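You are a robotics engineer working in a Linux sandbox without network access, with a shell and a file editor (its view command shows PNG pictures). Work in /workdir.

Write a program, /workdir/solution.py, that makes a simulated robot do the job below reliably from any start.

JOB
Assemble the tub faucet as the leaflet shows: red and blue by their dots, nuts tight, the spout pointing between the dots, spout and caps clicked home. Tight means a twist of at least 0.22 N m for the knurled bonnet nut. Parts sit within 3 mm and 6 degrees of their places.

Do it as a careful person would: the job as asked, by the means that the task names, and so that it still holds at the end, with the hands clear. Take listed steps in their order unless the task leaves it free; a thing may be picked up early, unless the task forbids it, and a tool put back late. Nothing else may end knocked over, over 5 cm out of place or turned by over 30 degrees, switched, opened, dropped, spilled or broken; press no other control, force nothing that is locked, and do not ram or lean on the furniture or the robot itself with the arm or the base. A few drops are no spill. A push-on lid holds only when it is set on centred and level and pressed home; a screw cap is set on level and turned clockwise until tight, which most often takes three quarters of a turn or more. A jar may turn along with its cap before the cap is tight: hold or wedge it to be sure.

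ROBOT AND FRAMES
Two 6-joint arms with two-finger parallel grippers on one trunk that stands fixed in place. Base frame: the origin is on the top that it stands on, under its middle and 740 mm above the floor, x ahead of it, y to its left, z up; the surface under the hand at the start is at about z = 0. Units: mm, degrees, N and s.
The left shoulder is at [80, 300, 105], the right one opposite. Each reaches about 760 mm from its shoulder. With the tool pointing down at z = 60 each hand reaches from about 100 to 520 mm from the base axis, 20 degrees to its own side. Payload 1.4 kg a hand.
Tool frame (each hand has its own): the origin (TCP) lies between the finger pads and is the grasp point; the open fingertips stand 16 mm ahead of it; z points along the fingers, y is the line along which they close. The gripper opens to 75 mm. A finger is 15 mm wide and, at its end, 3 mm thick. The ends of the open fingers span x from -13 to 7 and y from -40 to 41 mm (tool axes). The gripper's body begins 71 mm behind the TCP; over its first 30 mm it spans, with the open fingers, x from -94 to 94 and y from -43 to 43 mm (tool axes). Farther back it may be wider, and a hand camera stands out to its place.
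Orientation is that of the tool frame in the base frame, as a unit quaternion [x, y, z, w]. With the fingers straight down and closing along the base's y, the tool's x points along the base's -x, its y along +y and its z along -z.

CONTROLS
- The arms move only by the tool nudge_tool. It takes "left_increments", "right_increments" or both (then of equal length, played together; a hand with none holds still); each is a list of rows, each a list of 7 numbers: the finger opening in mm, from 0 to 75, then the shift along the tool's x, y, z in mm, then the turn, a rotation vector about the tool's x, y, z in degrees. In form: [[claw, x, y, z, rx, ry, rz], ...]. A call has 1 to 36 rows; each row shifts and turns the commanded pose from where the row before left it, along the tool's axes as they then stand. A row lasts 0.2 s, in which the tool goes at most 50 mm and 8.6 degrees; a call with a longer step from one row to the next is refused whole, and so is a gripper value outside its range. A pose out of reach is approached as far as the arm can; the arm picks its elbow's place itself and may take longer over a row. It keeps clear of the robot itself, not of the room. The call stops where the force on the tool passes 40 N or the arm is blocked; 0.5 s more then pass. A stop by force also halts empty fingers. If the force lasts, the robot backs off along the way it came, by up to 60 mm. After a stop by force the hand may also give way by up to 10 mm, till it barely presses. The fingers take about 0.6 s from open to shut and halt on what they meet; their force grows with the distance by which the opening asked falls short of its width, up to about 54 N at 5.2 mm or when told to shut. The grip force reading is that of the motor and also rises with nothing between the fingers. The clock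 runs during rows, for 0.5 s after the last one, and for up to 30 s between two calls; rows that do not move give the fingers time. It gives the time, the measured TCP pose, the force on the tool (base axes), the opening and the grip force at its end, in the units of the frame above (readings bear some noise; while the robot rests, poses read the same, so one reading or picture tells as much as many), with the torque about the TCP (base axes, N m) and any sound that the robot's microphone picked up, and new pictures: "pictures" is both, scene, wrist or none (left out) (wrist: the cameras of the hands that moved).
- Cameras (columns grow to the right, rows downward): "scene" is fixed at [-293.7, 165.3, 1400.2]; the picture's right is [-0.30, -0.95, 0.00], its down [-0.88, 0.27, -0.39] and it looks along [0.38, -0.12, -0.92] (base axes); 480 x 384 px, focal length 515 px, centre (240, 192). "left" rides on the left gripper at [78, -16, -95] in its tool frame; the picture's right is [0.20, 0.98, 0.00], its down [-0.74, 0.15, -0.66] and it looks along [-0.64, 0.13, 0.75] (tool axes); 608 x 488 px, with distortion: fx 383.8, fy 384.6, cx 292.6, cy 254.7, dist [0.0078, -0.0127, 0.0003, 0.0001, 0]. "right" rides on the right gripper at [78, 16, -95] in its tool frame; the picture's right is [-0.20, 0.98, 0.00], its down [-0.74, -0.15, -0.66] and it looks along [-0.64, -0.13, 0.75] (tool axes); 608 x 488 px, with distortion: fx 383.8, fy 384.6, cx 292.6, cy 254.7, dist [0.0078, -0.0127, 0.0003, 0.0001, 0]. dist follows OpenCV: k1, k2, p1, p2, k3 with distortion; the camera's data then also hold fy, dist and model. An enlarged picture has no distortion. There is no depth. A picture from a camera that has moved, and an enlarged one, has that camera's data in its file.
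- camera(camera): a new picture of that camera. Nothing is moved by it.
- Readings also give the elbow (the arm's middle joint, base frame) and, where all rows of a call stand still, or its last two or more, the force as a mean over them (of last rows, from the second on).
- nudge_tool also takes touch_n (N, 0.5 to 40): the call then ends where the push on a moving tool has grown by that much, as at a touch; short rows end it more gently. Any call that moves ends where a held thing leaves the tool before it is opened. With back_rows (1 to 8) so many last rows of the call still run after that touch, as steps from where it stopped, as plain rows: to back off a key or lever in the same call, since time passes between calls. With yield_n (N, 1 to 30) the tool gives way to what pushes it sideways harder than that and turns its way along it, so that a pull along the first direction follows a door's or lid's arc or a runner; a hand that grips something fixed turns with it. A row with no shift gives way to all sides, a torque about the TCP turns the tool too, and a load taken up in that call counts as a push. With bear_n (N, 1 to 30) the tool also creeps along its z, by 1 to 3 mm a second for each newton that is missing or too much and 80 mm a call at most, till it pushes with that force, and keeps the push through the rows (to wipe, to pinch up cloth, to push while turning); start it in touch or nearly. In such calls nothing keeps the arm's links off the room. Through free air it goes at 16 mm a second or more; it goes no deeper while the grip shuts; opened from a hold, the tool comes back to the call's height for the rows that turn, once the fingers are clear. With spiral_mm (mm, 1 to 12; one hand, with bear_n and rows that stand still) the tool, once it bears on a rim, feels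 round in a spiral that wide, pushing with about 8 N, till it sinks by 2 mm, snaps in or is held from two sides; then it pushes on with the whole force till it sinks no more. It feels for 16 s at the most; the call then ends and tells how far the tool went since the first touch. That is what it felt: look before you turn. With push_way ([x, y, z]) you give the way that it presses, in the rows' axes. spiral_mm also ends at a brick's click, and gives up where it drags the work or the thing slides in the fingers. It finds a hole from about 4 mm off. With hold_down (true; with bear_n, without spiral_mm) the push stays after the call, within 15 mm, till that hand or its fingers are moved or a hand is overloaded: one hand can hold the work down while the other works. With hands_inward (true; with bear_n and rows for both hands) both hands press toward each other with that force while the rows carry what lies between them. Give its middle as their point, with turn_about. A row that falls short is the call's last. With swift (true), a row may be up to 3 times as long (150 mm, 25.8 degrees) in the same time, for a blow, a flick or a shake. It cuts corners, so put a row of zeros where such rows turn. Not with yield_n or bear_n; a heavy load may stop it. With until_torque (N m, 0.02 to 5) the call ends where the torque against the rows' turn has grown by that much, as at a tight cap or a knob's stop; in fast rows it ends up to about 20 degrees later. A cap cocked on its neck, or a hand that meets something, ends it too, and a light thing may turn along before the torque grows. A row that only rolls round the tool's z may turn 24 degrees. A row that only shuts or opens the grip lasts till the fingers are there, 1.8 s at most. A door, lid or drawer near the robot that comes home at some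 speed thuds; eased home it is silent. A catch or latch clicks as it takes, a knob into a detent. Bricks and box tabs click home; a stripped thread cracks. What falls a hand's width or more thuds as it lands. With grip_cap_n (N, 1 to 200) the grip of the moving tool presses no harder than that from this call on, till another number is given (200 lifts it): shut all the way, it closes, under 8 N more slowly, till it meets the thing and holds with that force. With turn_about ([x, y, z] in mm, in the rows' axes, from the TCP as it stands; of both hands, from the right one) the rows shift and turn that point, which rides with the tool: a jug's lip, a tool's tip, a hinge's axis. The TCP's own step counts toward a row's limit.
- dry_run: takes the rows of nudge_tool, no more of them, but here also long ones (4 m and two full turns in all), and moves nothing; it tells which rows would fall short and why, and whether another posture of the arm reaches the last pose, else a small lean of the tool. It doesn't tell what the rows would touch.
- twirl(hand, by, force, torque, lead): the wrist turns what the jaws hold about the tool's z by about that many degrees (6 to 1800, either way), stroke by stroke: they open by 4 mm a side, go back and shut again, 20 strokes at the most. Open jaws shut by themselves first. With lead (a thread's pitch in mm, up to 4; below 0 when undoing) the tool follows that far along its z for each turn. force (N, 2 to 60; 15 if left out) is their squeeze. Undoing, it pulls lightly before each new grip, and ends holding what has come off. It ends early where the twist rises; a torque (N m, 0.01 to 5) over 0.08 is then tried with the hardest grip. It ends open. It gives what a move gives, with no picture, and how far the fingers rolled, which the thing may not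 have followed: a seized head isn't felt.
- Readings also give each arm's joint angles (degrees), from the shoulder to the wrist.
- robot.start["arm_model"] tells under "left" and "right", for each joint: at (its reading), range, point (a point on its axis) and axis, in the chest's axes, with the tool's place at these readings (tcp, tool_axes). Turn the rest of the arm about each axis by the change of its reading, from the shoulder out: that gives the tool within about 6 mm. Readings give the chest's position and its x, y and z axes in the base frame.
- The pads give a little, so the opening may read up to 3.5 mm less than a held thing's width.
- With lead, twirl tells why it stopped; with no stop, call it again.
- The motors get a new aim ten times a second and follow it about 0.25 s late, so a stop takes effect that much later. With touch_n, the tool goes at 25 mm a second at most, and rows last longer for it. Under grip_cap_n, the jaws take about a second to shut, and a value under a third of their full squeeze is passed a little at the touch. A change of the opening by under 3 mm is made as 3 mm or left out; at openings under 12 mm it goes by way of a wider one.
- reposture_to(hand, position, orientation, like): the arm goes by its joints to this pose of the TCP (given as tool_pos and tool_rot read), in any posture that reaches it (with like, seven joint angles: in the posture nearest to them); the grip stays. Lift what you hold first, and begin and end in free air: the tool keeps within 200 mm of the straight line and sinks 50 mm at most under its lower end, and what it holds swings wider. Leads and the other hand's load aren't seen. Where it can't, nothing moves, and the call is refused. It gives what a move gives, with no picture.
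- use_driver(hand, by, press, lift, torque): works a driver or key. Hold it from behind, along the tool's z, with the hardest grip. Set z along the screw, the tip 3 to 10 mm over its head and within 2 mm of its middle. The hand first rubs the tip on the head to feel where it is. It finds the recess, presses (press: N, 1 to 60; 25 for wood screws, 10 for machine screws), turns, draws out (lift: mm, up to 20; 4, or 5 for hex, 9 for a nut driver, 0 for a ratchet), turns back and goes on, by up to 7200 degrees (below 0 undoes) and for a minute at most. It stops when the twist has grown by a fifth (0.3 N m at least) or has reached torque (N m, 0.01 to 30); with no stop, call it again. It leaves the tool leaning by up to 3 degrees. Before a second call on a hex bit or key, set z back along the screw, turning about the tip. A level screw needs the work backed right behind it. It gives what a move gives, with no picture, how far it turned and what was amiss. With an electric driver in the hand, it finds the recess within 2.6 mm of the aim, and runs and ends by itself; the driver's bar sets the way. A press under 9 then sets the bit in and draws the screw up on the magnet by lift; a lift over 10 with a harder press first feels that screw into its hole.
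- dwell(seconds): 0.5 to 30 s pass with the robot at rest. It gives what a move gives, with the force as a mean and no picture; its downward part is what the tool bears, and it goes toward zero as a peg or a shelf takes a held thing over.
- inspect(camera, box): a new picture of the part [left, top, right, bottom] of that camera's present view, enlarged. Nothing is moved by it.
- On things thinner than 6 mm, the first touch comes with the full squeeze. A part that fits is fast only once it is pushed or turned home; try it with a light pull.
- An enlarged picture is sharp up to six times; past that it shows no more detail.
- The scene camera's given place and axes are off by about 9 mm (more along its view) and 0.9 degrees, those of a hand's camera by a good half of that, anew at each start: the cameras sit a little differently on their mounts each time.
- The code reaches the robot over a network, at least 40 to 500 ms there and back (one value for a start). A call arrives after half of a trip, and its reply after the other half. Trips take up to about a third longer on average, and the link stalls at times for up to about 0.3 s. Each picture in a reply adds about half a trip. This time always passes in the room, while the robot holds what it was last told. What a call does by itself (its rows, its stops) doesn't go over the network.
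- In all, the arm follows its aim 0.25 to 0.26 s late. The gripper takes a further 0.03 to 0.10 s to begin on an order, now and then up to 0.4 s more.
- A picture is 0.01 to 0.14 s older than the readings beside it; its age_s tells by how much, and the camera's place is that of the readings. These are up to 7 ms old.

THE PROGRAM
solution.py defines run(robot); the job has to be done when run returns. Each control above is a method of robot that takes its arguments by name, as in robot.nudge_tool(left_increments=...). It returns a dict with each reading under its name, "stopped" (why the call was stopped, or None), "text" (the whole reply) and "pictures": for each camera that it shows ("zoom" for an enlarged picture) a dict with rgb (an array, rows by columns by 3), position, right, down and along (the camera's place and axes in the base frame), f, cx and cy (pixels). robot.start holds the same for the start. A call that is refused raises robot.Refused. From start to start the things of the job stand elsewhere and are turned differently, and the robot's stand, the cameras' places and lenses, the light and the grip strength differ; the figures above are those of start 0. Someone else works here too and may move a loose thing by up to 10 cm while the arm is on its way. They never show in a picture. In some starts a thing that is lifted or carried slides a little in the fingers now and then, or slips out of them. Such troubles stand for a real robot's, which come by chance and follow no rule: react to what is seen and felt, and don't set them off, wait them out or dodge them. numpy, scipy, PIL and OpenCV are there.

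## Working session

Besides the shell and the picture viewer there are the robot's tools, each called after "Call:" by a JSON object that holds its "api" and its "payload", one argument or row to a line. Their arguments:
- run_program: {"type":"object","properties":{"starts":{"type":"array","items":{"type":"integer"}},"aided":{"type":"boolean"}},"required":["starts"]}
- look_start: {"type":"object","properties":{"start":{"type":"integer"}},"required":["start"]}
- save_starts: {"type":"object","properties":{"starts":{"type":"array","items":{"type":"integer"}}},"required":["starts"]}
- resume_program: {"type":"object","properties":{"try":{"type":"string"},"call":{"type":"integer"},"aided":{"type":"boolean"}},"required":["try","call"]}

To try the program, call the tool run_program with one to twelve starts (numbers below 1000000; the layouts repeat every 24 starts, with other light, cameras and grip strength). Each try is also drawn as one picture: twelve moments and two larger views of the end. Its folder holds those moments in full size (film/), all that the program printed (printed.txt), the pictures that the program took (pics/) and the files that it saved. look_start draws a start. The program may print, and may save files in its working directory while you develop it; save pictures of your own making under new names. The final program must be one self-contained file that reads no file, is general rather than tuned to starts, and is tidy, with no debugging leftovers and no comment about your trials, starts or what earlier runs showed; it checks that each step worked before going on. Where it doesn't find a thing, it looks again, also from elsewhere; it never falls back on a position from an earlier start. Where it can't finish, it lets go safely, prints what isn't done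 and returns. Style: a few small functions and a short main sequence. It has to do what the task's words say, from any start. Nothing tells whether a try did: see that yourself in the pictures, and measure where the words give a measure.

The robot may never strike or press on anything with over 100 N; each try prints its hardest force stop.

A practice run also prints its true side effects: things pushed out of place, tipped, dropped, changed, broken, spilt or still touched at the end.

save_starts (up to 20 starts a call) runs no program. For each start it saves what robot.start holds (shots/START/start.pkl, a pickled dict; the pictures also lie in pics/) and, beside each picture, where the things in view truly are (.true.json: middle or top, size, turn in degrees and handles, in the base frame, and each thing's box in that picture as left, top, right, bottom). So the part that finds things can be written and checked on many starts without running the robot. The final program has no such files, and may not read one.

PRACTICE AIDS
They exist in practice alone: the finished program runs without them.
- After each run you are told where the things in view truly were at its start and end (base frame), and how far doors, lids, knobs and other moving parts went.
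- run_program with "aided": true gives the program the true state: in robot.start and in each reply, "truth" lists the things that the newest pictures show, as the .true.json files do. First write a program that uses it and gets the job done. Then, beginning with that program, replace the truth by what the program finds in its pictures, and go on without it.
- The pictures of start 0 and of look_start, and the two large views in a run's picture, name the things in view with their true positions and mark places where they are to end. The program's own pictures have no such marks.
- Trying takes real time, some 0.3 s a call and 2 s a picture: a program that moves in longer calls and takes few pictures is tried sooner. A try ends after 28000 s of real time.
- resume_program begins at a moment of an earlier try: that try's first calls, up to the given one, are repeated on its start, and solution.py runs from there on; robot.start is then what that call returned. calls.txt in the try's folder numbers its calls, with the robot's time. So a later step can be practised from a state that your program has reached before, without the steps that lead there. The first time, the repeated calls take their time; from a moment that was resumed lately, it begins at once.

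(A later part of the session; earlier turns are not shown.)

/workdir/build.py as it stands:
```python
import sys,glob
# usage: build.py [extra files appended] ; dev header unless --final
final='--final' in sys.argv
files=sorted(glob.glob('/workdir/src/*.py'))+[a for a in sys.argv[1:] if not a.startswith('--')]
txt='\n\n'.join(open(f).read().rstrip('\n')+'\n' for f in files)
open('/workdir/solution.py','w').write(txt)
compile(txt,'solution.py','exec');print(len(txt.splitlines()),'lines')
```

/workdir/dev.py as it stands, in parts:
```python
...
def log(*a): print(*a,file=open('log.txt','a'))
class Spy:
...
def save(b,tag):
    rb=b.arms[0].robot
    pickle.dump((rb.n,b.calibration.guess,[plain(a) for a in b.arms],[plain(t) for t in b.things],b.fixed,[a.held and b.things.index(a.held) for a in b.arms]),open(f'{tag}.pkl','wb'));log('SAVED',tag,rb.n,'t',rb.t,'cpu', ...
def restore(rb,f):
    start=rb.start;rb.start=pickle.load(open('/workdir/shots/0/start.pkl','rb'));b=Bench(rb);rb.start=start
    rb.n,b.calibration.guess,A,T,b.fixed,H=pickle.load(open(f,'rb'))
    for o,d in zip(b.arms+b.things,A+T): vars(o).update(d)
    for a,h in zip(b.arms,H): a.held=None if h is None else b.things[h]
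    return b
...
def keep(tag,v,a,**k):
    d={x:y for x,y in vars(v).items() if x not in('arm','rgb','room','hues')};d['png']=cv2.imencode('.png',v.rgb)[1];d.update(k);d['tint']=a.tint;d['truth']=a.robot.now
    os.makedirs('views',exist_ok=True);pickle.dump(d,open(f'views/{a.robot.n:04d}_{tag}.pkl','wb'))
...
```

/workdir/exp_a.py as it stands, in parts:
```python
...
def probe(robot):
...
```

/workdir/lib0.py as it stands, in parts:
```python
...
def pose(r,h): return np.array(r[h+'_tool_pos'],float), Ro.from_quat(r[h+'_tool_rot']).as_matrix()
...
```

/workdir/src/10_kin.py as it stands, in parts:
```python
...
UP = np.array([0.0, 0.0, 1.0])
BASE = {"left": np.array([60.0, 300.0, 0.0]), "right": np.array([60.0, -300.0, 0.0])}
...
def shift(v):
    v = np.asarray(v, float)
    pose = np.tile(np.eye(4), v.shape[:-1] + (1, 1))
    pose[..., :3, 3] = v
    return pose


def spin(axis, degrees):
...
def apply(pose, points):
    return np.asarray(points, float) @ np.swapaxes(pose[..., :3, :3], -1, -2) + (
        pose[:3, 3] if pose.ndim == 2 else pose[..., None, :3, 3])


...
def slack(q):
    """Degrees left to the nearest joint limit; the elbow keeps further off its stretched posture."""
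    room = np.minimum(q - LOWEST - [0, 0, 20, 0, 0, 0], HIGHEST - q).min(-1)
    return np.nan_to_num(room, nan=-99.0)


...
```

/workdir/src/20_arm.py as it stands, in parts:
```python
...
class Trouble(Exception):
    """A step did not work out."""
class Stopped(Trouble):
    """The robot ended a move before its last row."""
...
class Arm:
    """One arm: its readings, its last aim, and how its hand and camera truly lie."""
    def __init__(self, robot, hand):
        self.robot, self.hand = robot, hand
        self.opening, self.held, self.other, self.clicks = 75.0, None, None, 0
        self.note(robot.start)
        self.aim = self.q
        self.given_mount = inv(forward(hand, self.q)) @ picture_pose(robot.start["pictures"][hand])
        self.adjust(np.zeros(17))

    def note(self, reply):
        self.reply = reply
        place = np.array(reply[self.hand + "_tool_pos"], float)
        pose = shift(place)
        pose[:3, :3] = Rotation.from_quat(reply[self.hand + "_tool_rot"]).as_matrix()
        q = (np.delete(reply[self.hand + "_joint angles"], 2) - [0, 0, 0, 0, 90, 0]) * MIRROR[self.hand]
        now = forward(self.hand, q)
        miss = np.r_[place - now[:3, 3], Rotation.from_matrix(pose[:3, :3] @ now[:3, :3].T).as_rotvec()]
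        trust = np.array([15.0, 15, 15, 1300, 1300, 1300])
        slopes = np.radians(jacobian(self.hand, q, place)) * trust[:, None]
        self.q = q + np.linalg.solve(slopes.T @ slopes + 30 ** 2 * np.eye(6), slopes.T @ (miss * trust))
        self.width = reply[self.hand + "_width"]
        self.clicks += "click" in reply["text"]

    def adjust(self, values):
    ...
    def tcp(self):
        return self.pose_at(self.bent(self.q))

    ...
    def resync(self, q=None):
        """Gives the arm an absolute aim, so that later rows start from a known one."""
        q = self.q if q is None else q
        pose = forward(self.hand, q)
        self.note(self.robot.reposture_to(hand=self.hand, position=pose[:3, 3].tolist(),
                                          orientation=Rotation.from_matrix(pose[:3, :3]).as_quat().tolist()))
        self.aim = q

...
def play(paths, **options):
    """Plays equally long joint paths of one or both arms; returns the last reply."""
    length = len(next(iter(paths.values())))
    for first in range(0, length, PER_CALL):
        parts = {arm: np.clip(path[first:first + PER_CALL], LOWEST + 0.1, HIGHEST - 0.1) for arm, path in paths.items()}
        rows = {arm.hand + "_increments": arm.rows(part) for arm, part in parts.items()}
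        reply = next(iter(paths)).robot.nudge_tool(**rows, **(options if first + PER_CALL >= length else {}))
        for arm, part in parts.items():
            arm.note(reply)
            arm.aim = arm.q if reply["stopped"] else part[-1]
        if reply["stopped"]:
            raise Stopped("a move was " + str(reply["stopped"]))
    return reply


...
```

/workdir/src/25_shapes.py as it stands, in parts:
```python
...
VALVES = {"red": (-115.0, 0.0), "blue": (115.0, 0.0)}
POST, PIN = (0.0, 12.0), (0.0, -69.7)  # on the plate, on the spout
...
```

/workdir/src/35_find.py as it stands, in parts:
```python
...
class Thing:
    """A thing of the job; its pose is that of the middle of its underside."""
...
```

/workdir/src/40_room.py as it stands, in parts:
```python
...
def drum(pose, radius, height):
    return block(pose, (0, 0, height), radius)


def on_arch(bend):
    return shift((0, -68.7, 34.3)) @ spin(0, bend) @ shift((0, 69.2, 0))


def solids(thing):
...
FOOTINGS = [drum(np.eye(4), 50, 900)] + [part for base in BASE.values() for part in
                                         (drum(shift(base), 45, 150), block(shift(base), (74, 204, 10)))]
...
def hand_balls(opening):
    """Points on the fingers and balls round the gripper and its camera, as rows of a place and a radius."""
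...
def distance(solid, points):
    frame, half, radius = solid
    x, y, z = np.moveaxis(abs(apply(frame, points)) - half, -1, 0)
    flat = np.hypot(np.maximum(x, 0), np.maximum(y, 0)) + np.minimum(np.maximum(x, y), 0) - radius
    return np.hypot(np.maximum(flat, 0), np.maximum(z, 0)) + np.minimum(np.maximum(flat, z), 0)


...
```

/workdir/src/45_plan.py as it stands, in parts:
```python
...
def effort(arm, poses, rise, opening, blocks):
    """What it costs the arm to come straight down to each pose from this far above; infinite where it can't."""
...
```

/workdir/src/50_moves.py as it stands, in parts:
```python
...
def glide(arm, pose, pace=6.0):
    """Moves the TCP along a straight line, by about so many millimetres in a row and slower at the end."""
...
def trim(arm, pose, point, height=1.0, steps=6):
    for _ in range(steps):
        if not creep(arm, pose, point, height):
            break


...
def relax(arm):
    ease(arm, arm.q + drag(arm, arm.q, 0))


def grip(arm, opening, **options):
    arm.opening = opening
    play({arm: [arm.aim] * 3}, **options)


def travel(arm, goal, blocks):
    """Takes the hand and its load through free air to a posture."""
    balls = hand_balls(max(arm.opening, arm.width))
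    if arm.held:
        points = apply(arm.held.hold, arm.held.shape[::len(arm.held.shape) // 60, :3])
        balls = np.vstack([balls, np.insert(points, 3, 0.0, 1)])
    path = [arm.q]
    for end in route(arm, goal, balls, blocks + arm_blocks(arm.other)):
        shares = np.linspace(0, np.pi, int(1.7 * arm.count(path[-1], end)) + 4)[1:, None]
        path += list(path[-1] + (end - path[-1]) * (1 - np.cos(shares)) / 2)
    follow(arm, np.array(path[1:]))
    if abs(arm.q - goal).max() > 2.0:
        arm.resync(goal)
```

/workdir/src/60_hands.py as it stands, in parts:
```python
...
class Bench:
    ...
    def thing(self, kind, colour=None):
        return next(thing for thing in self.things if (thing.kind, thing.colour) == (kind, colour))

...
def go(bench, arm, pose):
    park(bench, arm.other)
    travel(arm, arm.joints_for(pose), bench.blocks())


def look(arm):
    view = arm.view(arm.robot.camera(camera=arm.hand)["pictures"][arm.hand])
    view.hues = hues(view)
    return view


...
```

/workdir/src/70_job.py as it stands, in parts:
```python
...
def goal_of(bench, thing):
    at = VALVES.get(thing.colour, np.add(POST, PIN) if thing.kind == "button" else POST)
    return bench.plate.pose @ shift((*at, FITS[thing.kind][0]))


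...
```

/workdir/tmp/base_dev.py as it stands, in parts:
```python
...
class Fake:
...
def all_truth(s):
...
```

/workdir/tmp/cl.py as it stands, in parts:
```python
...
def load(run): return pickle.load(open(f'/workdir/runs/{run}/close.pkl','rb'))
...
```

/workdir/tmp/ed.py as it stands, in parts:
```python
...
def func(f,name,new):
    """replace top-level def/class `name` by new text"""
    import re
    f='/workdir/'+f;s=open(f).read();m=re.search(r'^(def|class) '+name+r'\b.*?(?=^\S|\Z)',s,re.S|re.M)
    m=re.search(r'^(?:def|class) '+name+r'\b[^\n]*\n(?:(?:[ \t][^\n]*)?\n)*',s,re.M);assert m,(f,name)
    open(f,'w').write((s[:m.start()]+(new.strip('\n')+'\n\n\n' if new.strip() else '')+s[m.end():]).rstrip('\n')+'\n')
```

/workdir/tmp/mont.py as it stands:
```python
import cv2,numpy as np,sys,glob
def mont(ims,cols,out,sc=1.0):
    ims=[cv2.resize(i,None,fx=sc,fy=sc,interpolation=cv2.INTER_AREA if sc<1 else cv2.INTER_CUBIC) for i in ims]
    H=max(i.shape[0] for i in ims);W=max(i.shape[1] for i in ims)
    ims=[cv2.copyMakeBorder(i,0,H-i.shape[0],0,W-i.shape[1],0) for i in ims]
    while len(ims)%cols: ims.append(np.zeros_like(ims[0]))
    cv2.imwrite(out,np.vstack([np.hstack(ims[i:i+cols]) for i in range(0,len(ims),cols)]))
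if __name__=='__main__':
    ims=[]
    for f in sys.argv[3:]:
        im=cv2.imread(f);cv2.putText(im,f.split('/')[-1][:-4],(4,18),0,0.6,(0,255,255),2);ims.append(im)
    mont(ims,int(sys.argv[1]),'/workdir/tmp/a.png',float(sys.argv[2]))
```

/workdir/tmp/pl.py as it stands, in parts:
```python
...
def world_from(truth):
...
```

View /workdir/tmp/a.png

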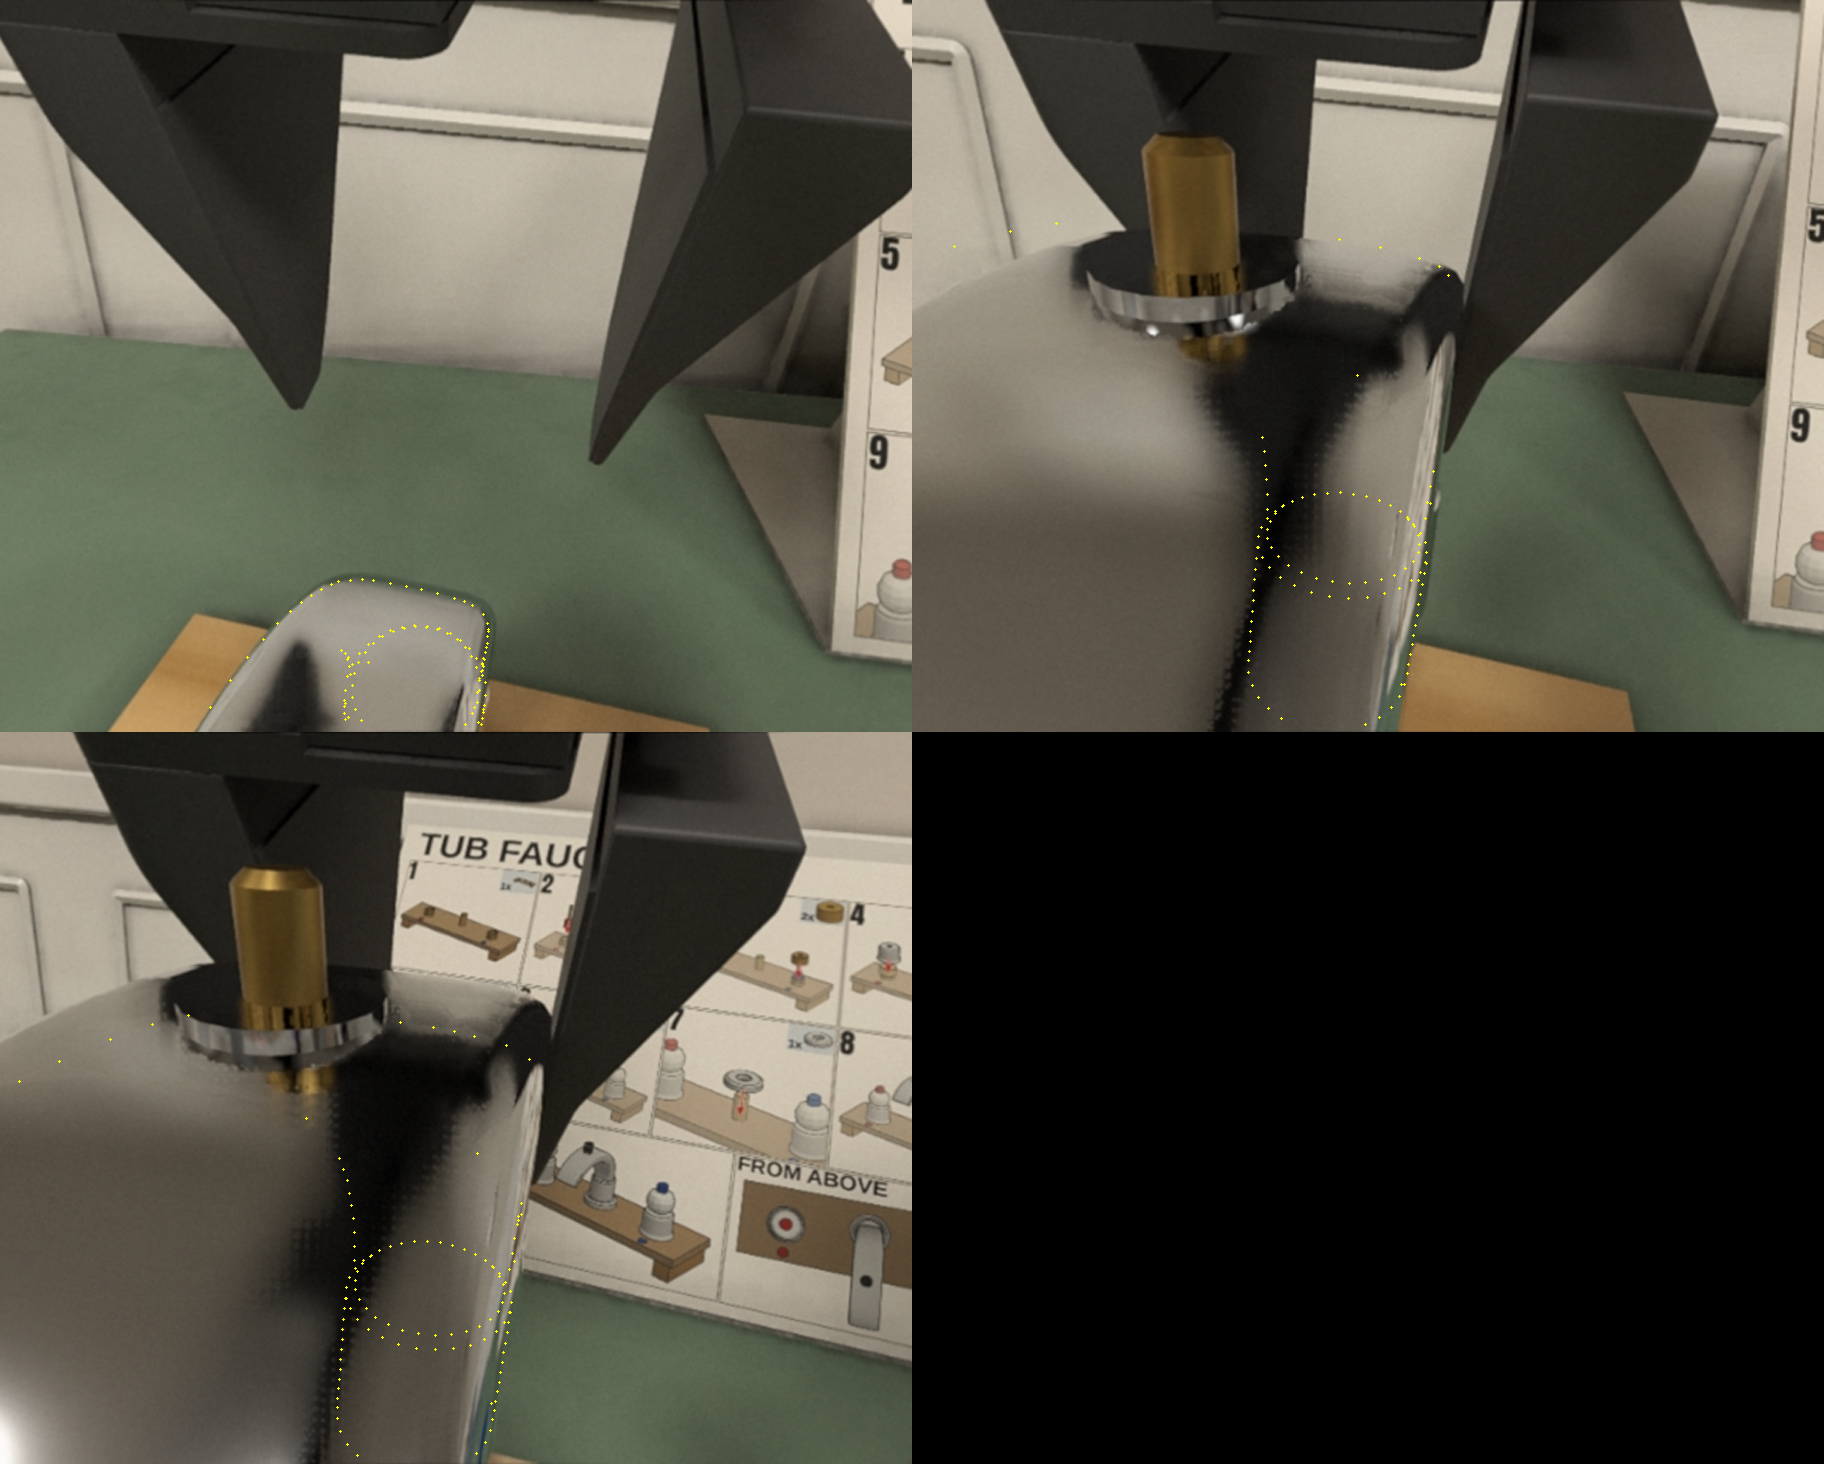

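```bash
cd /workdir && grep -h "   ! " runs/01[3-6]*/log.txt | sed 's/^ *! [0-9]* //' | sed 's/[0-9]\+/N/g' | sort | uniq -c | sort -rn | head -14 | cut -c1-330; python3 - <<'E'
import pickle,re,collections
P=pickle.load(open('/workdir/runs/015_start0/probe.pkl','rb'))
c=collections.Counter(re.sub(r'[0-9.]+','N',p[3])[:260] for p in P)
for k,v in c.most_common(5): print(v,repr(k))
E
cat runs/016_start14/log.txt | cut -c1-200 | head -24
```

```text
     16 nudge_tool ["left hand out of reach, approached as far as the arm can: row N (row N: the arm would meet the robot's body; short by N.N mm and N.N degrees)"]
      8 nudge_tool ['stopped in row N (left hand): the torque grew by the amount asked; the commanded pose is now the measured one']
      6 nudge_tool ['stopped in row N (left hand): the held thing left the tool; the commanded pose is now the measured one']
      4 nudge_tool ['left hand out of reach, approached as far as the arm can: row N (row N: joint N at its end (N is at the shoulder); short by N.N mm and N.N degrees)']
      2 nudge_tool ['heard: snap']
      1 nudge_tool ['stops so far: N, the hardest at N N', 'stopped in row N (left hand): the force on the tool passed its limit at N N (the readings are from after the stop); the commanded pose is now the measured one']
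      1 nudge_tool ['right hand out of reach, approached as far as the arm can: row N (row N: joint N at its end (N is at the shoulder); short by N.N mm and N.N degrees)']
936 'every row is in reach'
33 "left hand would fall short: row N, N, N, N, N, N, N, N, N, N, N, N, N, N, N, N, N, N, N, N, N, N, N, N, N, N, N, N, N, N, N (row N: the arm would meet the robot's body; short by N mm and N degrees; another posture of the arm reaches the last pose)"
32 "right hand would fall short: row N, N, N, N, N, N, N, N, N, N, N, N, N, N, N, N, N, N, N, N, N, N, N, N, N, N, N, N, N, N, N (row N: the arm would meet the robot's body; short by N mm and N degrees; another posture of the arm reaches the last pose)"
19 "right hand would fall short: row N, N, N, N, N, N, N, N, N, N, N, N, N, N, N, N, N, N, N, N, N, N, N, N, N, N, N, N, N, N, N (row N: the arm would meet the robot's body; short by N mm and N degrees; no clear posture reaches the last pose from here; it does wit"
18 "right hand would fall short: row N, N, N, N, N, N, N, N, N, N, N, N, N, N, N, N, N, N, N, N, N, N, N, N, N, N, N, N, N, N, N (row N: the arm would meet the robot's body; short by N mm and N degrees; no clear posture reaches the last pose from here)"
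 stroke left lean -0.0 span 168.0
  [190] bear 0 0.45999999999999996 [126.  111.1  79.7] miss [ 0.1 -0.   0. ] F [0.1, 2.1, -1.1] 0.21 w 38.5
     turned [-0.  -0.  -0.   0.  -0.   0.2] lead [-0.6  0.1 -0.4  0.3  0.1  1.9] ([124.0, 110.0, 69.0], [58.0, 80.0], 0, -34.0) ([239.0, 103.0, 43.0], [0.0, 86.0], 0, -4.0)
  [192] bear 0 0.66 [125.3 111.3  79.7] miss [-0.7  0.2  0.1] F [-2.7, -1.8, -4.3] 0.28 w 38.5
     turned [ 0.6  0.2 -0.1 -0.1  0.1  0.4] lead [ 0.1 -0.2 -0.  -0.3 -0.   3.1] ([124.0, 110.0, 69.0], [58.0, 80.0], 0, -34.0) ([239.0, 103.0, 43.0], [0.0, 86.0], 0, -4.0)
  [194] bear 0 0.86 [125.9 111.2  79.7] miss [ 0.5 -0.1 -0. ] F [0.6, -2.9, 1.6] 0.45 w 38.5
     turned [ 0.1  0.1 -0.   0.1  0.   0.6] lead [-0.7  0.  -0.2  0.4  0.1  4.1] ([124.0, 110.0, 69.0], [58.0, 80.0], 0, -35.0) ([239.0, 103.0, 43.0], [0.0, 86.0], 0, -4.0)
  [196] bear 0 1.06 [125.6 111.3  79.7] miss [-0.2  0.1  0. ] F [-1.4, -3.1, -1.8] 0.56 w 38.5
     turned [ 0.4  0.2 -0.1  0.1  0.1  1.1] lead [-0.2 -0.1 -0.1 -0.3  0.   5.1] ([124.0, 110.0, 69.0], [58.0, 80.0], 0, -35.0) ([239.0, 103.0, 43.0], [0.0, 86.0], 0, -4.0)
  [198] bear 0 1.26 [125.8 111.2  79.7] miss [ 0.2 -0.1 -0. ] F [-2.4, -2.6, -2.1] 0.76 w 38.5
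     turned [ 0.2  0.1 -0.1  0.3  0.1  1.9] lead [-0.5  0.  -0.2  0.5  0.   5.9] ([124.0, 110.0, 69.0], [58.0, 80.0], 0, -35.0) ([239.0, 103.0, 43.0], [0.0, 86.0], 0, -4.0)
  [200] bear 0 1.46 [126.1 111.2  79.6] miss [ 0.3  0.  -0.1] F [-1.2, -2.3, -3.3] 0.78 w 38.5
     turned [-0.2  0.2  0.1  0.5 -0.1  3.4] lead [-0.3 -0.1 -0.1 -0.   0.2  6.4] ([124.0, 110.0, 69.0], [58.0, 80.0], 0, -36.0) ([239.0, 103.0, 43.0], [0.0, 86.0], 0, -4.0)
  [202] bear 0 1.76 [126.8 111.2  79.3] miss [ 0.6 -0.1 -0.3] F [0.1, -2.0, -0.3] 0.75 w 38.7
     turned [-0.8  0.1  0.3  1.  -0.2  6.6] lead [-0.6 -0.1 -0.2  0.6 -0.1  6.3] ([124.0, 110.0, 69.0], [58.0, 80.0], 0, -37.0) ([239.0, 103.0, 43.0], [0.0, 86.0], 0, -4.0)
  [204] bear 0 2.16 [127.4 110.6  79.2] miss [ 0.6 -0.5 -0.1] F [0.1, -3.1, 1.9] 0.5 w 39.0
     turned [-1.4 -0.5  0.4  2.1 -1.  13.7] lead [-0.2  0.  -0.1  0.8  0.6  5.5] ([124.0, 110.0, 69.0], [58.0, 80.0], 0, -38.0) ([239.0, 103.0, 43.0], [0.0, 86.0], 0, -4.0)
  [206] bear 0 2.56 [128.3 109.6  79.2] miss [ 1.  -1.1 -0.1] F [-1.9, -4.6, -1.4] 0.51 w 38.0
     turned [-2.3 -1.6  0.5  3.3 -2.1 23.5] lead [-0.2 -0.1 -0.   1.   0.6  5.6] ([124.0, 110.0, 69.0], [58.0, 80.0], 0, -38.0) ([239.0, 103.0, 43.0], [0.0, 86.0], 0, -4.0)
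  [208] bear 0 2.96 [129.8 107.2  78.9] miss [ 1.5 -2.4 -0.3] F [-0.1, -2.1, 0.1] -0.01 w 37.7
     turned [-3.7 -4.   0.8  4.9 -3.6 37.7] lead [-0.  -0.  -0.1  1.6  0.8  4. ] ([124.0, 110.0, 69.0], [58.0, 80.0], 0, -39.0) ([239.0, 103.0, 43.0], [0.0, 86.0], 0, -4.0)
```

```bash
cd /workdir && grep -B3 "held thing left" runs/01[3-6]*/log.txt | cut -c1-190 | grep -v "^--" | awk 'NR<=26' ; cat > tmp/e1.py <<'E'
import sys;sys.path.insert(0,'/workdir/tmp');from ed import *
f='src/20_arm.py'
func(f,'Stopped','')
sub(f,'self.opening, self.held, self.other, self.clicks = 75.0, None, None, 0','self.opening, self.held, self.other, self.clicks, self.barred = 75.0, None, None, 0, []')
sub(f,'''        self.clicks += "click" in reply["text"]
''','''        self.clicks += "snap" in reply["text"] or "click" in reply["text"]
''')
sub(f,'''            arm.aim = arm.q if reply["stopped"] else part[-1]
        if reply["stopped"]:
            raise Stopped("a move was " + str(reply["stopped"]))
''','''            arm.aim = part[-1]
        if reply["stopped"] or "out of reach" in reply["text"]:
            for arm in parts:
                arm.barred += [] if reply["stopped"] else [arm.aim]
                arm.resync()
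            raise Trouble(f"a move fell short ({reply['stopped'] or 'out of reach'})")
''')
f='src/50_moves.py'
sub(f,'''    balls = hand_balls(max(arm.opening, arm.width))
''','''    if slack(goal) < -2:
        raise Trouble(f"a place is out of the {arm.hand} arm's reach")
    balls = hand_balls(max(arm.opening, arm.width))
''')
E
python3 tmp/e1.py; cat > exp_b.py <<'E'
def sp(a,tag):
    look(a);t=[t for t in a.robot.now if t['name']=='arched spout'];T=a.tcp()
    log(f'[{a.robot.n}] t{a.robot.t:.0f}',tag,'tcp',T[:3,3],[(x['centre'],x['yaw'],x['tilt'],x['foot_top_z']) for x in t],'F',a.reply[a.hand+'_wrist_force'],a.width);return t[0] if t else None
def run(robot):
    rb=Spy(robot);b=restore(rb,'/workdir/runs/015_start7/flange.pkl');s=b.thing('spout');a=b.arms[0]
    for x in b.arms: x.resync()
    s.pose=shift((409,526,20))@spin(2,-99)@shift((0,57.5,0))
    for bend,lean in ((70,0),(55,0),(40,0),(22,0)):
        way=shift(on_arch(bend)[:3,3])@spin(2,90)@spin(1,180-lean)@shift((-2,0,-6));a.opening=60.
        go(b,a,shift(60*UP)@s.pose@way);t=sp(a,f'above {bend}')
        if t: s.pose=shift((*t['centre'][:2],20))@spin(2,t['yaw'])@shift((0,57.5,0))
        P=s.pose@way;glide(a,shift(2*UP)@P);trim(a,P,(2,0,10),0.6);grip(a,0.);T=a.tcp();s.hold=inv(T)@s.pose;sp(a,'gripped')
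        glide(a,shift(35*UP)@T);sp(a,'lifted')
        rb.dwell(seconds=15);sp(a,'dwelt')
        glide(a,shift((-30,-30,45))@T,15);glide(a,shift(35*UP)@T,15);sp(a,'moved')
        glide(a,T);sp(a,'down');relax(a);grip(a,60.);glide(a,shift(40*UP)@T);sp(a,'free')
E
python3 build.py dev.py exp_b.py
```

```text
runs/013_start3/log.txt-  [160] turn 720.0 [328.9 115.5 104.7] miss [1.1 1.5 1.1] lead [ 0.1 -1.   0.6 -0.6 -0.2  1.5] F [0.7, -0.6, -0.2] 0.08 w 6.8
runs/013_start3/log.txt-    truth ([330.0, 115.0, 73.0], [62.0, 84.0], 0, 55.0) ([330.0, 0.0, 43.0], [0.0, 86.0], 0, -90.0)
runs/013_start3/log.txt-  [167] shut [332.5 115.4 100.3]  lead [ 0.1  1.1  0.3 -0.9 -0.4 -0.8] F [-0.8, -0.5, 0.0] 0.01 w 38.8
runs/013_start3/log.txt:   ! 168 nudge_tool ['stopped in row 4 (left hand): the held thing left the tool; the commanded pose is now the measured one']
runs/013_start3/log.txt-    ~~~~^^^^^^^^^^^^^^^^^^^^^^^^^^^^^^^^^^^^^^^
runs/013_start3/log.txt-  File "solution.py", line 230, in play
runs/013_start3/log.txt-    raise Trouble("a move was stopped: " + str(reply["stopped"]))
runs/013_start3/log.txt:<run_path>.Trouble: a move was stopped: stopped in row 4 (left hand): the held thing left the tool; the commanded pose is now the measured one
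runs/013_start7/log.txt-  [203] turn 1080.0 [301.2 323.7  82.1] miss [ 0.5 -0.1 -0.5] lead [ 0.3 -0.8  0.5  1.6 -0.7  1.8] F [0.3, -1.0, 3.8] 0.11 w 38.1
runs/013_start7/log.txt-    truth ([302.0, 325.0, 69.0], [58.0, 80.0], 0, 76.0) ([305.0, 210.0, 43.0], [0.0, 86.0], 0, -89.0)
runs/013_start7/log.txt-  [214] shut [304.4 328.5  82.3]  lead [ 0.2 -1.4  0.3 -0.3 -0.4  0.7] F [1.0, -0.3, 0.8] 0.04 w 38.1
runs/013_start7/log.txt:   ! 215 nudge_tool ['stopped in row 13 (left hand): the held thing left the tool; the commanded pose is now the measured one']
runs/013_start7/log.txt-    ~~~~^^^^^^^^^^^^^^^^^^^^^^^^^^^^^^^^^^^^^^^
runs/013_start7/log.txt-  File "solution.py", line 230, in play
runs/013_start7/log.txt-    raise Trouble("a move was stopped: " + str(reply["stopped"]))
runs/013_start7/log.txt:<run_path>.Trouble: a move was stopped: stopped in row 13 (left hand): the held thing left the tool; the commanded pose is now the measured one
runs/014_start12/log.txt-    twist 0.04 lead6 1.7
runs/014_start12/log.txt-    twist 0.1 lead6 1.6
runs/014_start12/log.txt-    twist 0.05 lead6 0.7
runs/014_start12/log.txt:   ! 183 nudge_tool ['stopped in row 1 (left hand): the held thing left the tool; the commanded pose is now the measured one']
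runs/014_start12/log.txt-    twist 0.1 lead6 1.3
runs/014_start12/log.txt-    twist 0.11 lead6 1.5
runs/014_start12/log.txt-    twist 0.04 lead6 0.8
runs/014_start12/log.txt:   ! 292 nudge_tool ['stopped in row 1 (left hand): the held thing left the tool; the commanded pose is now the measured one']
runs/014_start7/log.txt-     turned 0.2 lead [ 0.  -0.3 -0.1  0.2  0.5  3.1] ([302.0, 325.0, 69.0], [58.0, 80.0], 0, 74.0) ([304.0, 210.0, 43.0], [0.0, 86.0], 0, -89.0)
runs/014_start7/log.txt-  [194] bear 0 0.66 [314.  325.2  79.1] miss [-0.1  0.2  0.2] F [2.1, -1.7, 2.4] 0.34 w 36.3
1356 lines
```

Call:
{"api": "resume_program", "payload": {
  "try": "015_start7",
  "call": 492,
  "aided": true
}}

```text
start 7: the program crashed; ended at 1163 s after 2 calls; force stops 0; side effects: none; picture: runs/017_start7/film.png
truly, at the start (base frame, mm): faucet deck plate middle [305.0, 210.0, 43.0], turned -89.0 degrees; valve cartridge middle [192.0, 208.0, 41.0], turned -2.0 degrees; valve cover middle [66.0, 143.0, 21.0], turned 3.0 degrees; crystal knob middle [432.0, 140.0, 18.0], turned 79.0 degrees; valve cartridge middle [410.0, 250.0, 41.0], turned -58.0 degrees; valve cover middle [468.0, -278.0, 21.0], turned -169.0 degrees; crystal knob middle [258.0, -159.0, 18.0], turned 126.0 degrees; knurled bonnet nut middle [165.0, 11.0, 11.0], turned 1.0 degrees; index cap middle [273.0, -92.0, 7.0], turned 164.0 degrees; knurled bonnet nut middle [392.0, -180.0, 11.0], turned -138.0 degrees; index cap middle [444.0, -30.0, 7.0], turned -111.0 degrees; arched spout middle [409.0, 526.0, 80.0], turned -99.0 degrees; diverter button middle [143.0, 95.0, 9.0], turned -1.0 degrees; spout holder middle [409.0, 526.0, 44.0], turned -99.0 degrees; leaflet middle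 [612.0, 132.0, 133.0], turned -93.0 degrees
truly, at the end (base frame, mm): faucet deck plate middle [304.0, 211.0, 43.0], turned -89.0 degrees; valve cover middle [301.0, 326.0, 67.0], turned 55.0 degrees; crystal knob middle [302.0, 325.0, 105.0], turned 115.0 degrees; valve cover middle [307.0, 95.0, 67.0], turned -112.0 degrees; crystal knob middle [306.0, 96.0, 106.0], turned 152.0 degrees; spout flange middle [315.0, 211.0, 52.0], turned 92.0 degrees; index cap middle [302.0, 326.0, 130.0], turned -125.0 degrees; index cap middle [306.0, 96.0, 131.0], turned -101.0 degrees; arched spout middle [409.0, 526.0, 80.0], turned -99.0 degrees; diverter button middle [143.0, 95.0, 9.0], turned -1.0 degrees; leaflet middle [612.0, 132.0, 133.0], turned -93.0 degrees; spout holder middle [409.0, 526.0, 44.0], turned -99.0 degrees
Traceback (most recent call last):
  File "solution.py", line 1350, in run
    go(b,a,shift(60*UP)@s.pose@way);t=sp(a,f'above {bend}')
    ~~^^^^^^^^^^^^^^^^^^^^^^^^^^^^^
  File "solution.py", line 1029, in go
    travel(arm, arm.joints_for(pose), bench.blocks())
    ~~~~~~^^^^^^^^^^^^^^^^^^^^^^^^^^^^^^^^^^^^^^^^^^^
  File "solution.py", line 983, in travel
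    raise Trouble(f"a place is out of the {arm.hand} arm's reach")
<run_path>.Trouble: a place is out of the left arm's reach
```

```bash
cd /workdir && ls runs/015_start7/film | head -20; ls runs/015_start7/pics | tail -22 | tr '\n' ' '; python3 - <<'E'
import cv2,glob,sys
sys.path.insert(0,'/workdir/tmp')
from mont import mont
F=sorted(glob.glob('/workdir/runs/015_start7/film/*'))
im=cv2.imread('/workdir/runs/015_start7/film.png');print(im.shape)
cv2.imwrite('/workdir/tmp/a.png',im[int(im.shape[0]*0.55):])
E
```

```text
00_0s.png
01_49s.png
02_97s.png
03_155s.png
04_223s.png
05_313s.png
06_441s.png
07_608s.png
08_836s.png
09_978s.png
10_1147s.png
11_1321s.png
532_left.json 532_left.png 534_left.json 534_left.png 546_left.json 546_left.png 548_left.json 548_left.png 558_left.json 558_left.png 560_left.json 560_left.png 580_left.json 580_left.png 583_left.json 583_left.png 592_left.json 592_left.png 596_left.json 596_left.png 616_left.json 616_left.png (1000, 1280, 3)
```

View /workdir/tmp/a.png

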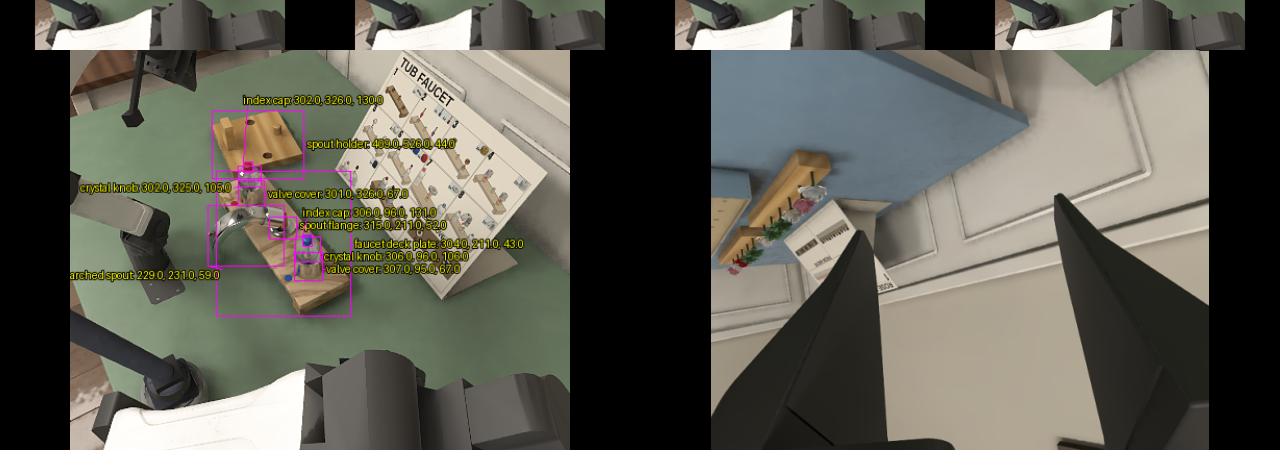

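```bash
cd /workdir && cat > tmp/sp2.py <<'E'
exec(open('/workdir/tmp/pl.py').read().split("if __name__")[0])
L=np.array([0,8,16,24,32,40,48,56,66,-8,-16,-24,-32,-40,-48,-58.])
def spout_grips():
    out=[];leaning=spin(1,180-L)@shift((-2,0,-6))
    for h in range(0,360,15):
        for l,m in zip(L,leaning): out.append((('s',h,l),shift(24*UP)@spin(2,h)@m))
    for b in (10,25,40,55,70,90):
        for h in (90,270):
            for l,m in zip(L,leaning): out.append(((b,h,l),shift(on_arch(b)[:3,3])@spin(2,h)@m))
    s=Thing('spout');s.pose=np.eye(4);P=np.array([o[1] for o in out]);balls=hand_balls(48)
    free=np.min([distance(so,apply(P,balls[:,:3]))-balls[:,3] for so in solids(s)],(0,2))>2.5
    return [o[0] for o,f in zip(out,free) if f],P[free]
N,P=spout_grips()
if __name__=='__main__':
  import collections
  d=collections.defaultdict(list)
  for n in N: d[n[:2]].append(int(n[2]))
  for k,v in d.items(): print(k,v,end='; ')
  print()
  for s in range(24):
    start=pickle.load(open(f'/workdir/shots/{s}/start.pkl','rb'));arms=[Arm(Fake(start),h) for h in BASE]
    things,extra=world_from(all_truth(s));plate=[t for t in things if t.kind=='plate'][0];sp=[t for t in things if t.kind=='spout']
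    if not sp: print(s,'none');continue
    sp=sp[0];goal=plate.pose@shift((*POST,57))
    B=FOOTINGS+extra+[b for o in things if o.kind in('plate','holder','button') for b in solids(o)]+[drum(plate.pose@shift((*at,0)),25,137) for at in VALVES.values()]+[drum(plate.pose@shift((*POST,0)),27,57)]
    yaw=lambda T:int(np.degrees(np.arctan2(-T[1,1],-T[0,1])))
    line=f'{s}: from {sp.pose[:2,3].round()} to {goal[:2,3].round()} pts {yaw(sp.pose)}->{yaw(goal)} '
    for a in arms:
        t=effort(a,sp.pose@P,36,60,B+solids(sp));g=effort(a,goal@P,38,60,B);c=t+g
        line+=f'| {a.hand[0]} take {np.isfinite(t).sum()} goal {np.isfinite(g).sum()} '
        for cls in ('s',10,25,40,55,70,90):
            k=[i for i,n in enumerate(N) if n[0]==cls];i=k[c[k].argmin()]
            if c[i]<25: line+=f'{cls}:{N[i][1]},{N[i][2]:.0f}({c[i]:.0f}) '
    print(line)
E
python3 tmp/sp2.py
```

```text
('s', 0) [-32, -40, -48, -58]; ('s', 15) [-32, -40, -48, -58]; ('s', 30) [-24, -32, -40, -48, -58]; ('s', 45) [-24, -32, -40, -48, -58]; ('s', 60) [-16, -24, -32, -40, -48, -58]; ('s', 75) [-16, -24, -32, -40, -48, -58]; ('s', 90) [-16, -24, -32, -40, -48, -58]; ('s', 105) [-16, -24, -32, -40, -48, -58]; ('s', 120) [-16, -24, -32, -40, -48, -58]; ('s', 135) [-24, -32, -40, -48, -58]; ('s', 150) [-24, -32, -40, -48, -58]; ('s', 165) [-32, -40, -48, -58]; ('s', 180) [-32, -40, -48, -58]; ('s', 195) [-32, -40, -48, -58]; ('s', 210) [66, -40, -48, -58]; ('s', 225) [66, -40, -48, -58]; ('s', 240) [56, 66, -40, -48, -58]; ('s', 255) [48, 56, 66]; ('s', 270) [24, 32, 40, 48, 56, 66]; ('s', 285) [48, 56, 66]; ('s', 300) [56, 66, -40, -48, -58]; ('s', 315) [66, -40, -48, -58]; ('s', 330) [66, -40, -48, -58]; ('s', 345) [-32, -40, -48, -58]; (10, 90) [0, 8, -8, -16, -24, -32, -40, -48, -58]; (10, 270) [8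, 16, 24, 32, 40, 48, 56, 66]; (25, 90) [0, 8, 16, 24, -8, -16, -24, -32, -40, -48, -58]; (25, 270) [0, 8, 16, 24, 32, 40, 48, 56, 66, -8]; (40, 90) [0, 8, 16, 24, 32, 40, -8, -16, -24, -32, -40, -48, -58]; (40, 270) [0, 8, 16, 24, 32, 40, 48, 56, 66, -8, -16, -24]; (55, 90) [0, 8, 16, 24, 32, 40, 48, 56, 66, -8, -16, -24, -32, -40, -48, -58]; (55, 270) [0, 8, 16, 24, 32, 40, 48, 56, 66, -8, -16, -24, -32, -40]; (70, 90) [0, 8, 16, 24, 32, 40, 48, 56, 66, -8, -16, -24, -32, -40, -48, -58]; (70, 270) [0, 8, 16, 24, 32, 40, 48, 56, 66, -8, -16, -24, -32, -40, -48, -58]; (90, 90) [0, 8, 16, 24, 32, 40, 48, 56, 66, -8, -16, -24, -32, -40, -48, -58]; (90, 270) [0, 8, 16, 24, 32, 40, 48, 56, 66, -8, -16, -24, -32, -40, -48, -58]; 
0: from [467. 445.] to [257.  14.] pts 174->-88 | l take 32 goal 74 | r take 0 goal 31 
1: from [431. 426.] to [306.   6.] pts -161->6 | l take 33 goal 103 | r take 0 goal 70 
2: from [397. 548.] to [318. 187.] pts 177->178 | l take 36 goal 40 10:90,8(0) 25:90,16(0) 40:90,16(0) 55:90,16(0) 70:90,16(0) 90:90,24(0) | r take 0 goal 0 
3: from [430. 330.] to [342.   0.] pts -180->-180 | l take 35 goal 43 25:90,24(0) 40:90,24(0) 55:90,32(0) 70:90,32(0) 90:90,32(0) | r take 0 goal 43 
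4: from [407. 435.] to [343.  11.] pts -160->1 | l take 35 goal 66 | r take 0 goal 65 
5: from [422. 517.] to [333. 194.] pts -180->176 | l take 33 goal 37 10:90,8(0) 25:90,16(0) 40:90,16(0) 55:90,16(0) 70:90,16(0) 90:90,24(0) | r take 0 goal 0 
6: from [363. 615.] to [400. 269.] pts -154->0 | l take 30 goal 66 | r take 0 goal 2 
7: from [466. 517.] to [317. 210.] pts 171->-179 | l take 28 goal 40 25:90,16(0) 40:90,24(0) 55:90,24(0) 70:90,24(0) 90:90,24(0) | r take 0 goal 0 
8: from [682. 438.] to [284. 333.] pts 130->-52 | l take 0 goal 132 | r take 0 goal 0 
9: from [411. 515.] to [282.  98.] pts 176->87 | l take 36 goal 61 10:90,8(1) 25:90,16(0) 40:90,16(0) 55:90,24(0) 70:90,32(0) 90:90,40(1) | r take 0 goal 61 
10: from [402. 495.] to [306. 131.] pts 178->65 | l take 37 goal 44 10:90,8(1) 25:90,16(3) | r take 0 goal 45 
11: from [431. 335.] to [276.  23.] pts -173->53 | l take 35 goal 31 10:90,8(1) 25:90,24(2) 40:90,32(6) | r take 0 goal 59 
12: from [432. 559.] to [332. 217.] pts 172->177 | l take 29 goal 37 25:90,16(0) 40:90,24(0) 55:90,24(0) 70:90,24(0) 90:90,24(0) | r take 0 goal 0 
13: from [430. 630.] to [298. 283.] pts -180->-134 | l take 21 goal 46 25:90,24(0) 40:90,24(0) 55:90,32(1) 70:90,32(3) | r take 0 goal 7 
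14: from [293. 383.] to [240. 115.] pts 156->-94 | l take 84 goal 110 s:75,-24(1) 10:90,-16(3) 25:90,-16(9) | r take 0 goal 24 
15: from [348. 347.] to [309.  18.] pts 171->63 | l take 51 goal 30 s:75,-16(5) 10:90,8(3) 25:90,24(1) 40:90,40(1) 55:90,40(6) | r take 0 goal 61 
16: from [396. 568.] to [321. 224.] pts 177->-179 | l take 35 goal 38 10:90,8(1) 25:90,16(0) 40:90,16(0) 55:90,16(0) 70:90,16(0) 90:90,24(0) | r take 0 goal 0 
17: from [417. 246.] to [248. -80.] pts 179->82 | l take 37 goal 28 25:90,24(0) 40:90,40(0) 55:90,48(0) 70:90,48(0) 90:90,24(0) | r take 0 goal 80 
18: from [528. 246.] to [ 345. -104.] pts -179->179 | l take 26 goal 24 40:90,40(0) 55:90,48(0) 70:90,56(0) 90:90,56(0) | r take 0 goal 38 
19: from [466. 514.] to [330. 190.] pts -176->-180 | l take 26 goal 37 25:90,16(0) 40:90,16(0) 55:90,16(0) 70:90,16(0) 90:90,24(0) | r take 0 goal 0 
20: from [430. 130.] to [ 348. -166.] pts -180->174 | l take 33 goal 13 70:90,56(0) 90:90,56(0) | r take 10 goal 40 55:90,48(0) 70:90,56(0) 90:90,56(0) 
21: from [443. 456.] to [283. 108.] pts 170->-37 | l take 33 goal 71 | r take 0 goal 13 
22: from [363. 429.] to [294.  83.] pts -169->87 | l take 42 goal 62 s:60,-16(11) 10:90,8(1) 25:90,16(0) 40:90,16(0) 55:90,24(0) 70:90,32(0) 90:90,40(0) | r take 0 goal 61 
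23: from [781. 339.] to [453. 183.] pts 138->135 | l take 0 goal 30 | r take 0 goal 1 
```

```bash
cd /workdir; cat > exp_b.py <<'E'
def sp(a,tag):
    v=look(a);t=[t for t in a.robot.now if t['name']=='arched spout'];T=a.tcp();keep('sp_'+tag.split()[0],v,a,part=T@a.hold,kind='spout')
    log(f'[{a.robot.n}] t{a.robot.t:.0f}',tag,'tcp',T[:3,3],[(x['centre'],x['yaw'],x['tilt'],x['foot_top_z']) for x in t],'pred',apply(T@a.hold,(0,-57.5,60)),'F',a.reply[a.hand+'_wrist_force'],a.width);return t[0] if t else None
def run(robot):
    rb=Spy(robot);b=restore(rb,'/workdir/runs/015_start7/flange.pkl');s=b.thing('spout');a=b.arms[0];a.hold=np.eye(4)
    for x in b.arms: x.resync()
    s.pose=shift((409,526,20))@spin(2,-99)@shift((0,57.5,0))
    for bend,lean in ((70,24),(25,16),(110,32),(40,24)):
        way=shift(on_arch(bend)[:3,3])@spin(2,90)@spin(1,180-lean)@shift((-2,0,-6));a.opening=60.
        go(b,a,shift(40*UP)@s.pose@way);t=sp(a,f'above {bend}')
        if t: s.pose=shift((*t['centre'][:2],20))@spin(2,t['yaw'])@shift((0,57.5,0))
        P=s.pose@way;glide(a,shift(2*UP)@P);trim(a,P,(2,0,10),0.6);a.hold=inv(a.tcp())@s.pose;sp(a,'open');grip(a,0.);T=a.tcp();a.hold=inv(T)@s.pose;sp(a,'gripped')
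        glide(a,shift(18*UP)@T);sp(a,'lifted')
        if bend==40: break
        glide(a,shift(40*UP)@T);sp(a,'higher')
        rb.dwell(seconds=15);sp(a,'dwelt')
        glide(a,shift(30*UP)@T);trim(a,shift(27*UP)@T,(2,0,10));glide(a,T);sp(a,'down');relax(a);grip(a,60.);glide(a,shift(40*UP)@T);sp(a,'free')
    glide(a,shift(40*UP)@T);s.hold=a.hold;s.pose=None;a.held=s;goal=goal_of(b,s);go(b,a,shift(38*UP)@goal@inv(s.hold));sp(a,'hover');save(b,'hover')
E
python3 build.py dev.py exp_b.py
```

```text
1358 lines
```

Call:
{"api": "resume_program", "payload": {
  "try": "015_start7",
  "call": 492,
  "aided": true
}}

```text
start 7: the program ran to its end; ended at 1369 s after 101 calls; force stops 0; side effects: tf spout is still touched; picture: runs/018_start7/film.png
truly, at the start (base frame, mm): faucet deck plate middle [305.0, 210.0, 43.0], turned -89.0 degrees; valve cartridge middle [192.0, 208.0, 41.0], turned -2.0 degrees; valve cover middle [66.0, 143.0, 21.0], turned 3.0 degrees; crystal knob middle [432.0, 140.0, 18.0], turned 79.0 degrees; valve cartridge middle [410.0, 250.0, 41.0], turned -58.0 degrees; valve cover middle [468.0, -278.0, 21.0], turned -169.0 degrees; crystal knob middle [258.0, -159.0, 18.0], turned 126.0 degrees; knurled bonnet nut middle [165.0, 11.0, 11.0], turned 1.0 degrees; index cap middle [273.0, -92.0, 7.0], turned 164.0 degrees; knurled bonnet nut middle [392.0, -180.0, 11.0], turned -138.0 degrees; index cap middle [444.0, -30.0, 7.0], turned -111.0 degrees; arched spout middle [409.0, 526.0, 80.0], turned -99.0 degrees; diverter button middle [143.0, 95.0, 9.0], turned -1.0 degrees; spout holder middle [409.0, 526.0, 44.0], turned -99.0 degrees; leaflet middle [612.0, 132.0, 133.0], turned -93.0 degrees
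truly, at the end (base frame, mm): faucet deck plate middle [304.0, 211.0, 43.0], turned -89.0 degrees; valve cover middle [301.0, 326.0, 67.0], turned 55.0 degrees; crystal knob middle [302.0, 325.0, 105.0], turned 115.0 degrees; valve cover middle [307.0, 95.0, 67.0], turned -112.0 degrees; crystal knob middle [306.0, 96.0, 106.0], turned 152.0 degrees; spout flange middle [315.0, 211.0, 52.0], turned 92.0 degrees; index cap middle [302.0, 326.0, 130.0], turned -125.0 degrees; index cap middle [306.0, 96.0, 131.0], turned -101.0 degrees; arched spout middle [254.0, 211.0, 148.0], turned -88.0 degrees; diverter button middle [143.0, 95.0, 9.0], turned -1.0 degrees; leaflet middle [612.0, 132.0, 133.0], turned -93.0 degrees; spout holder middle [399.0, 522.0, 44.0], turned -101.0 degrees
```

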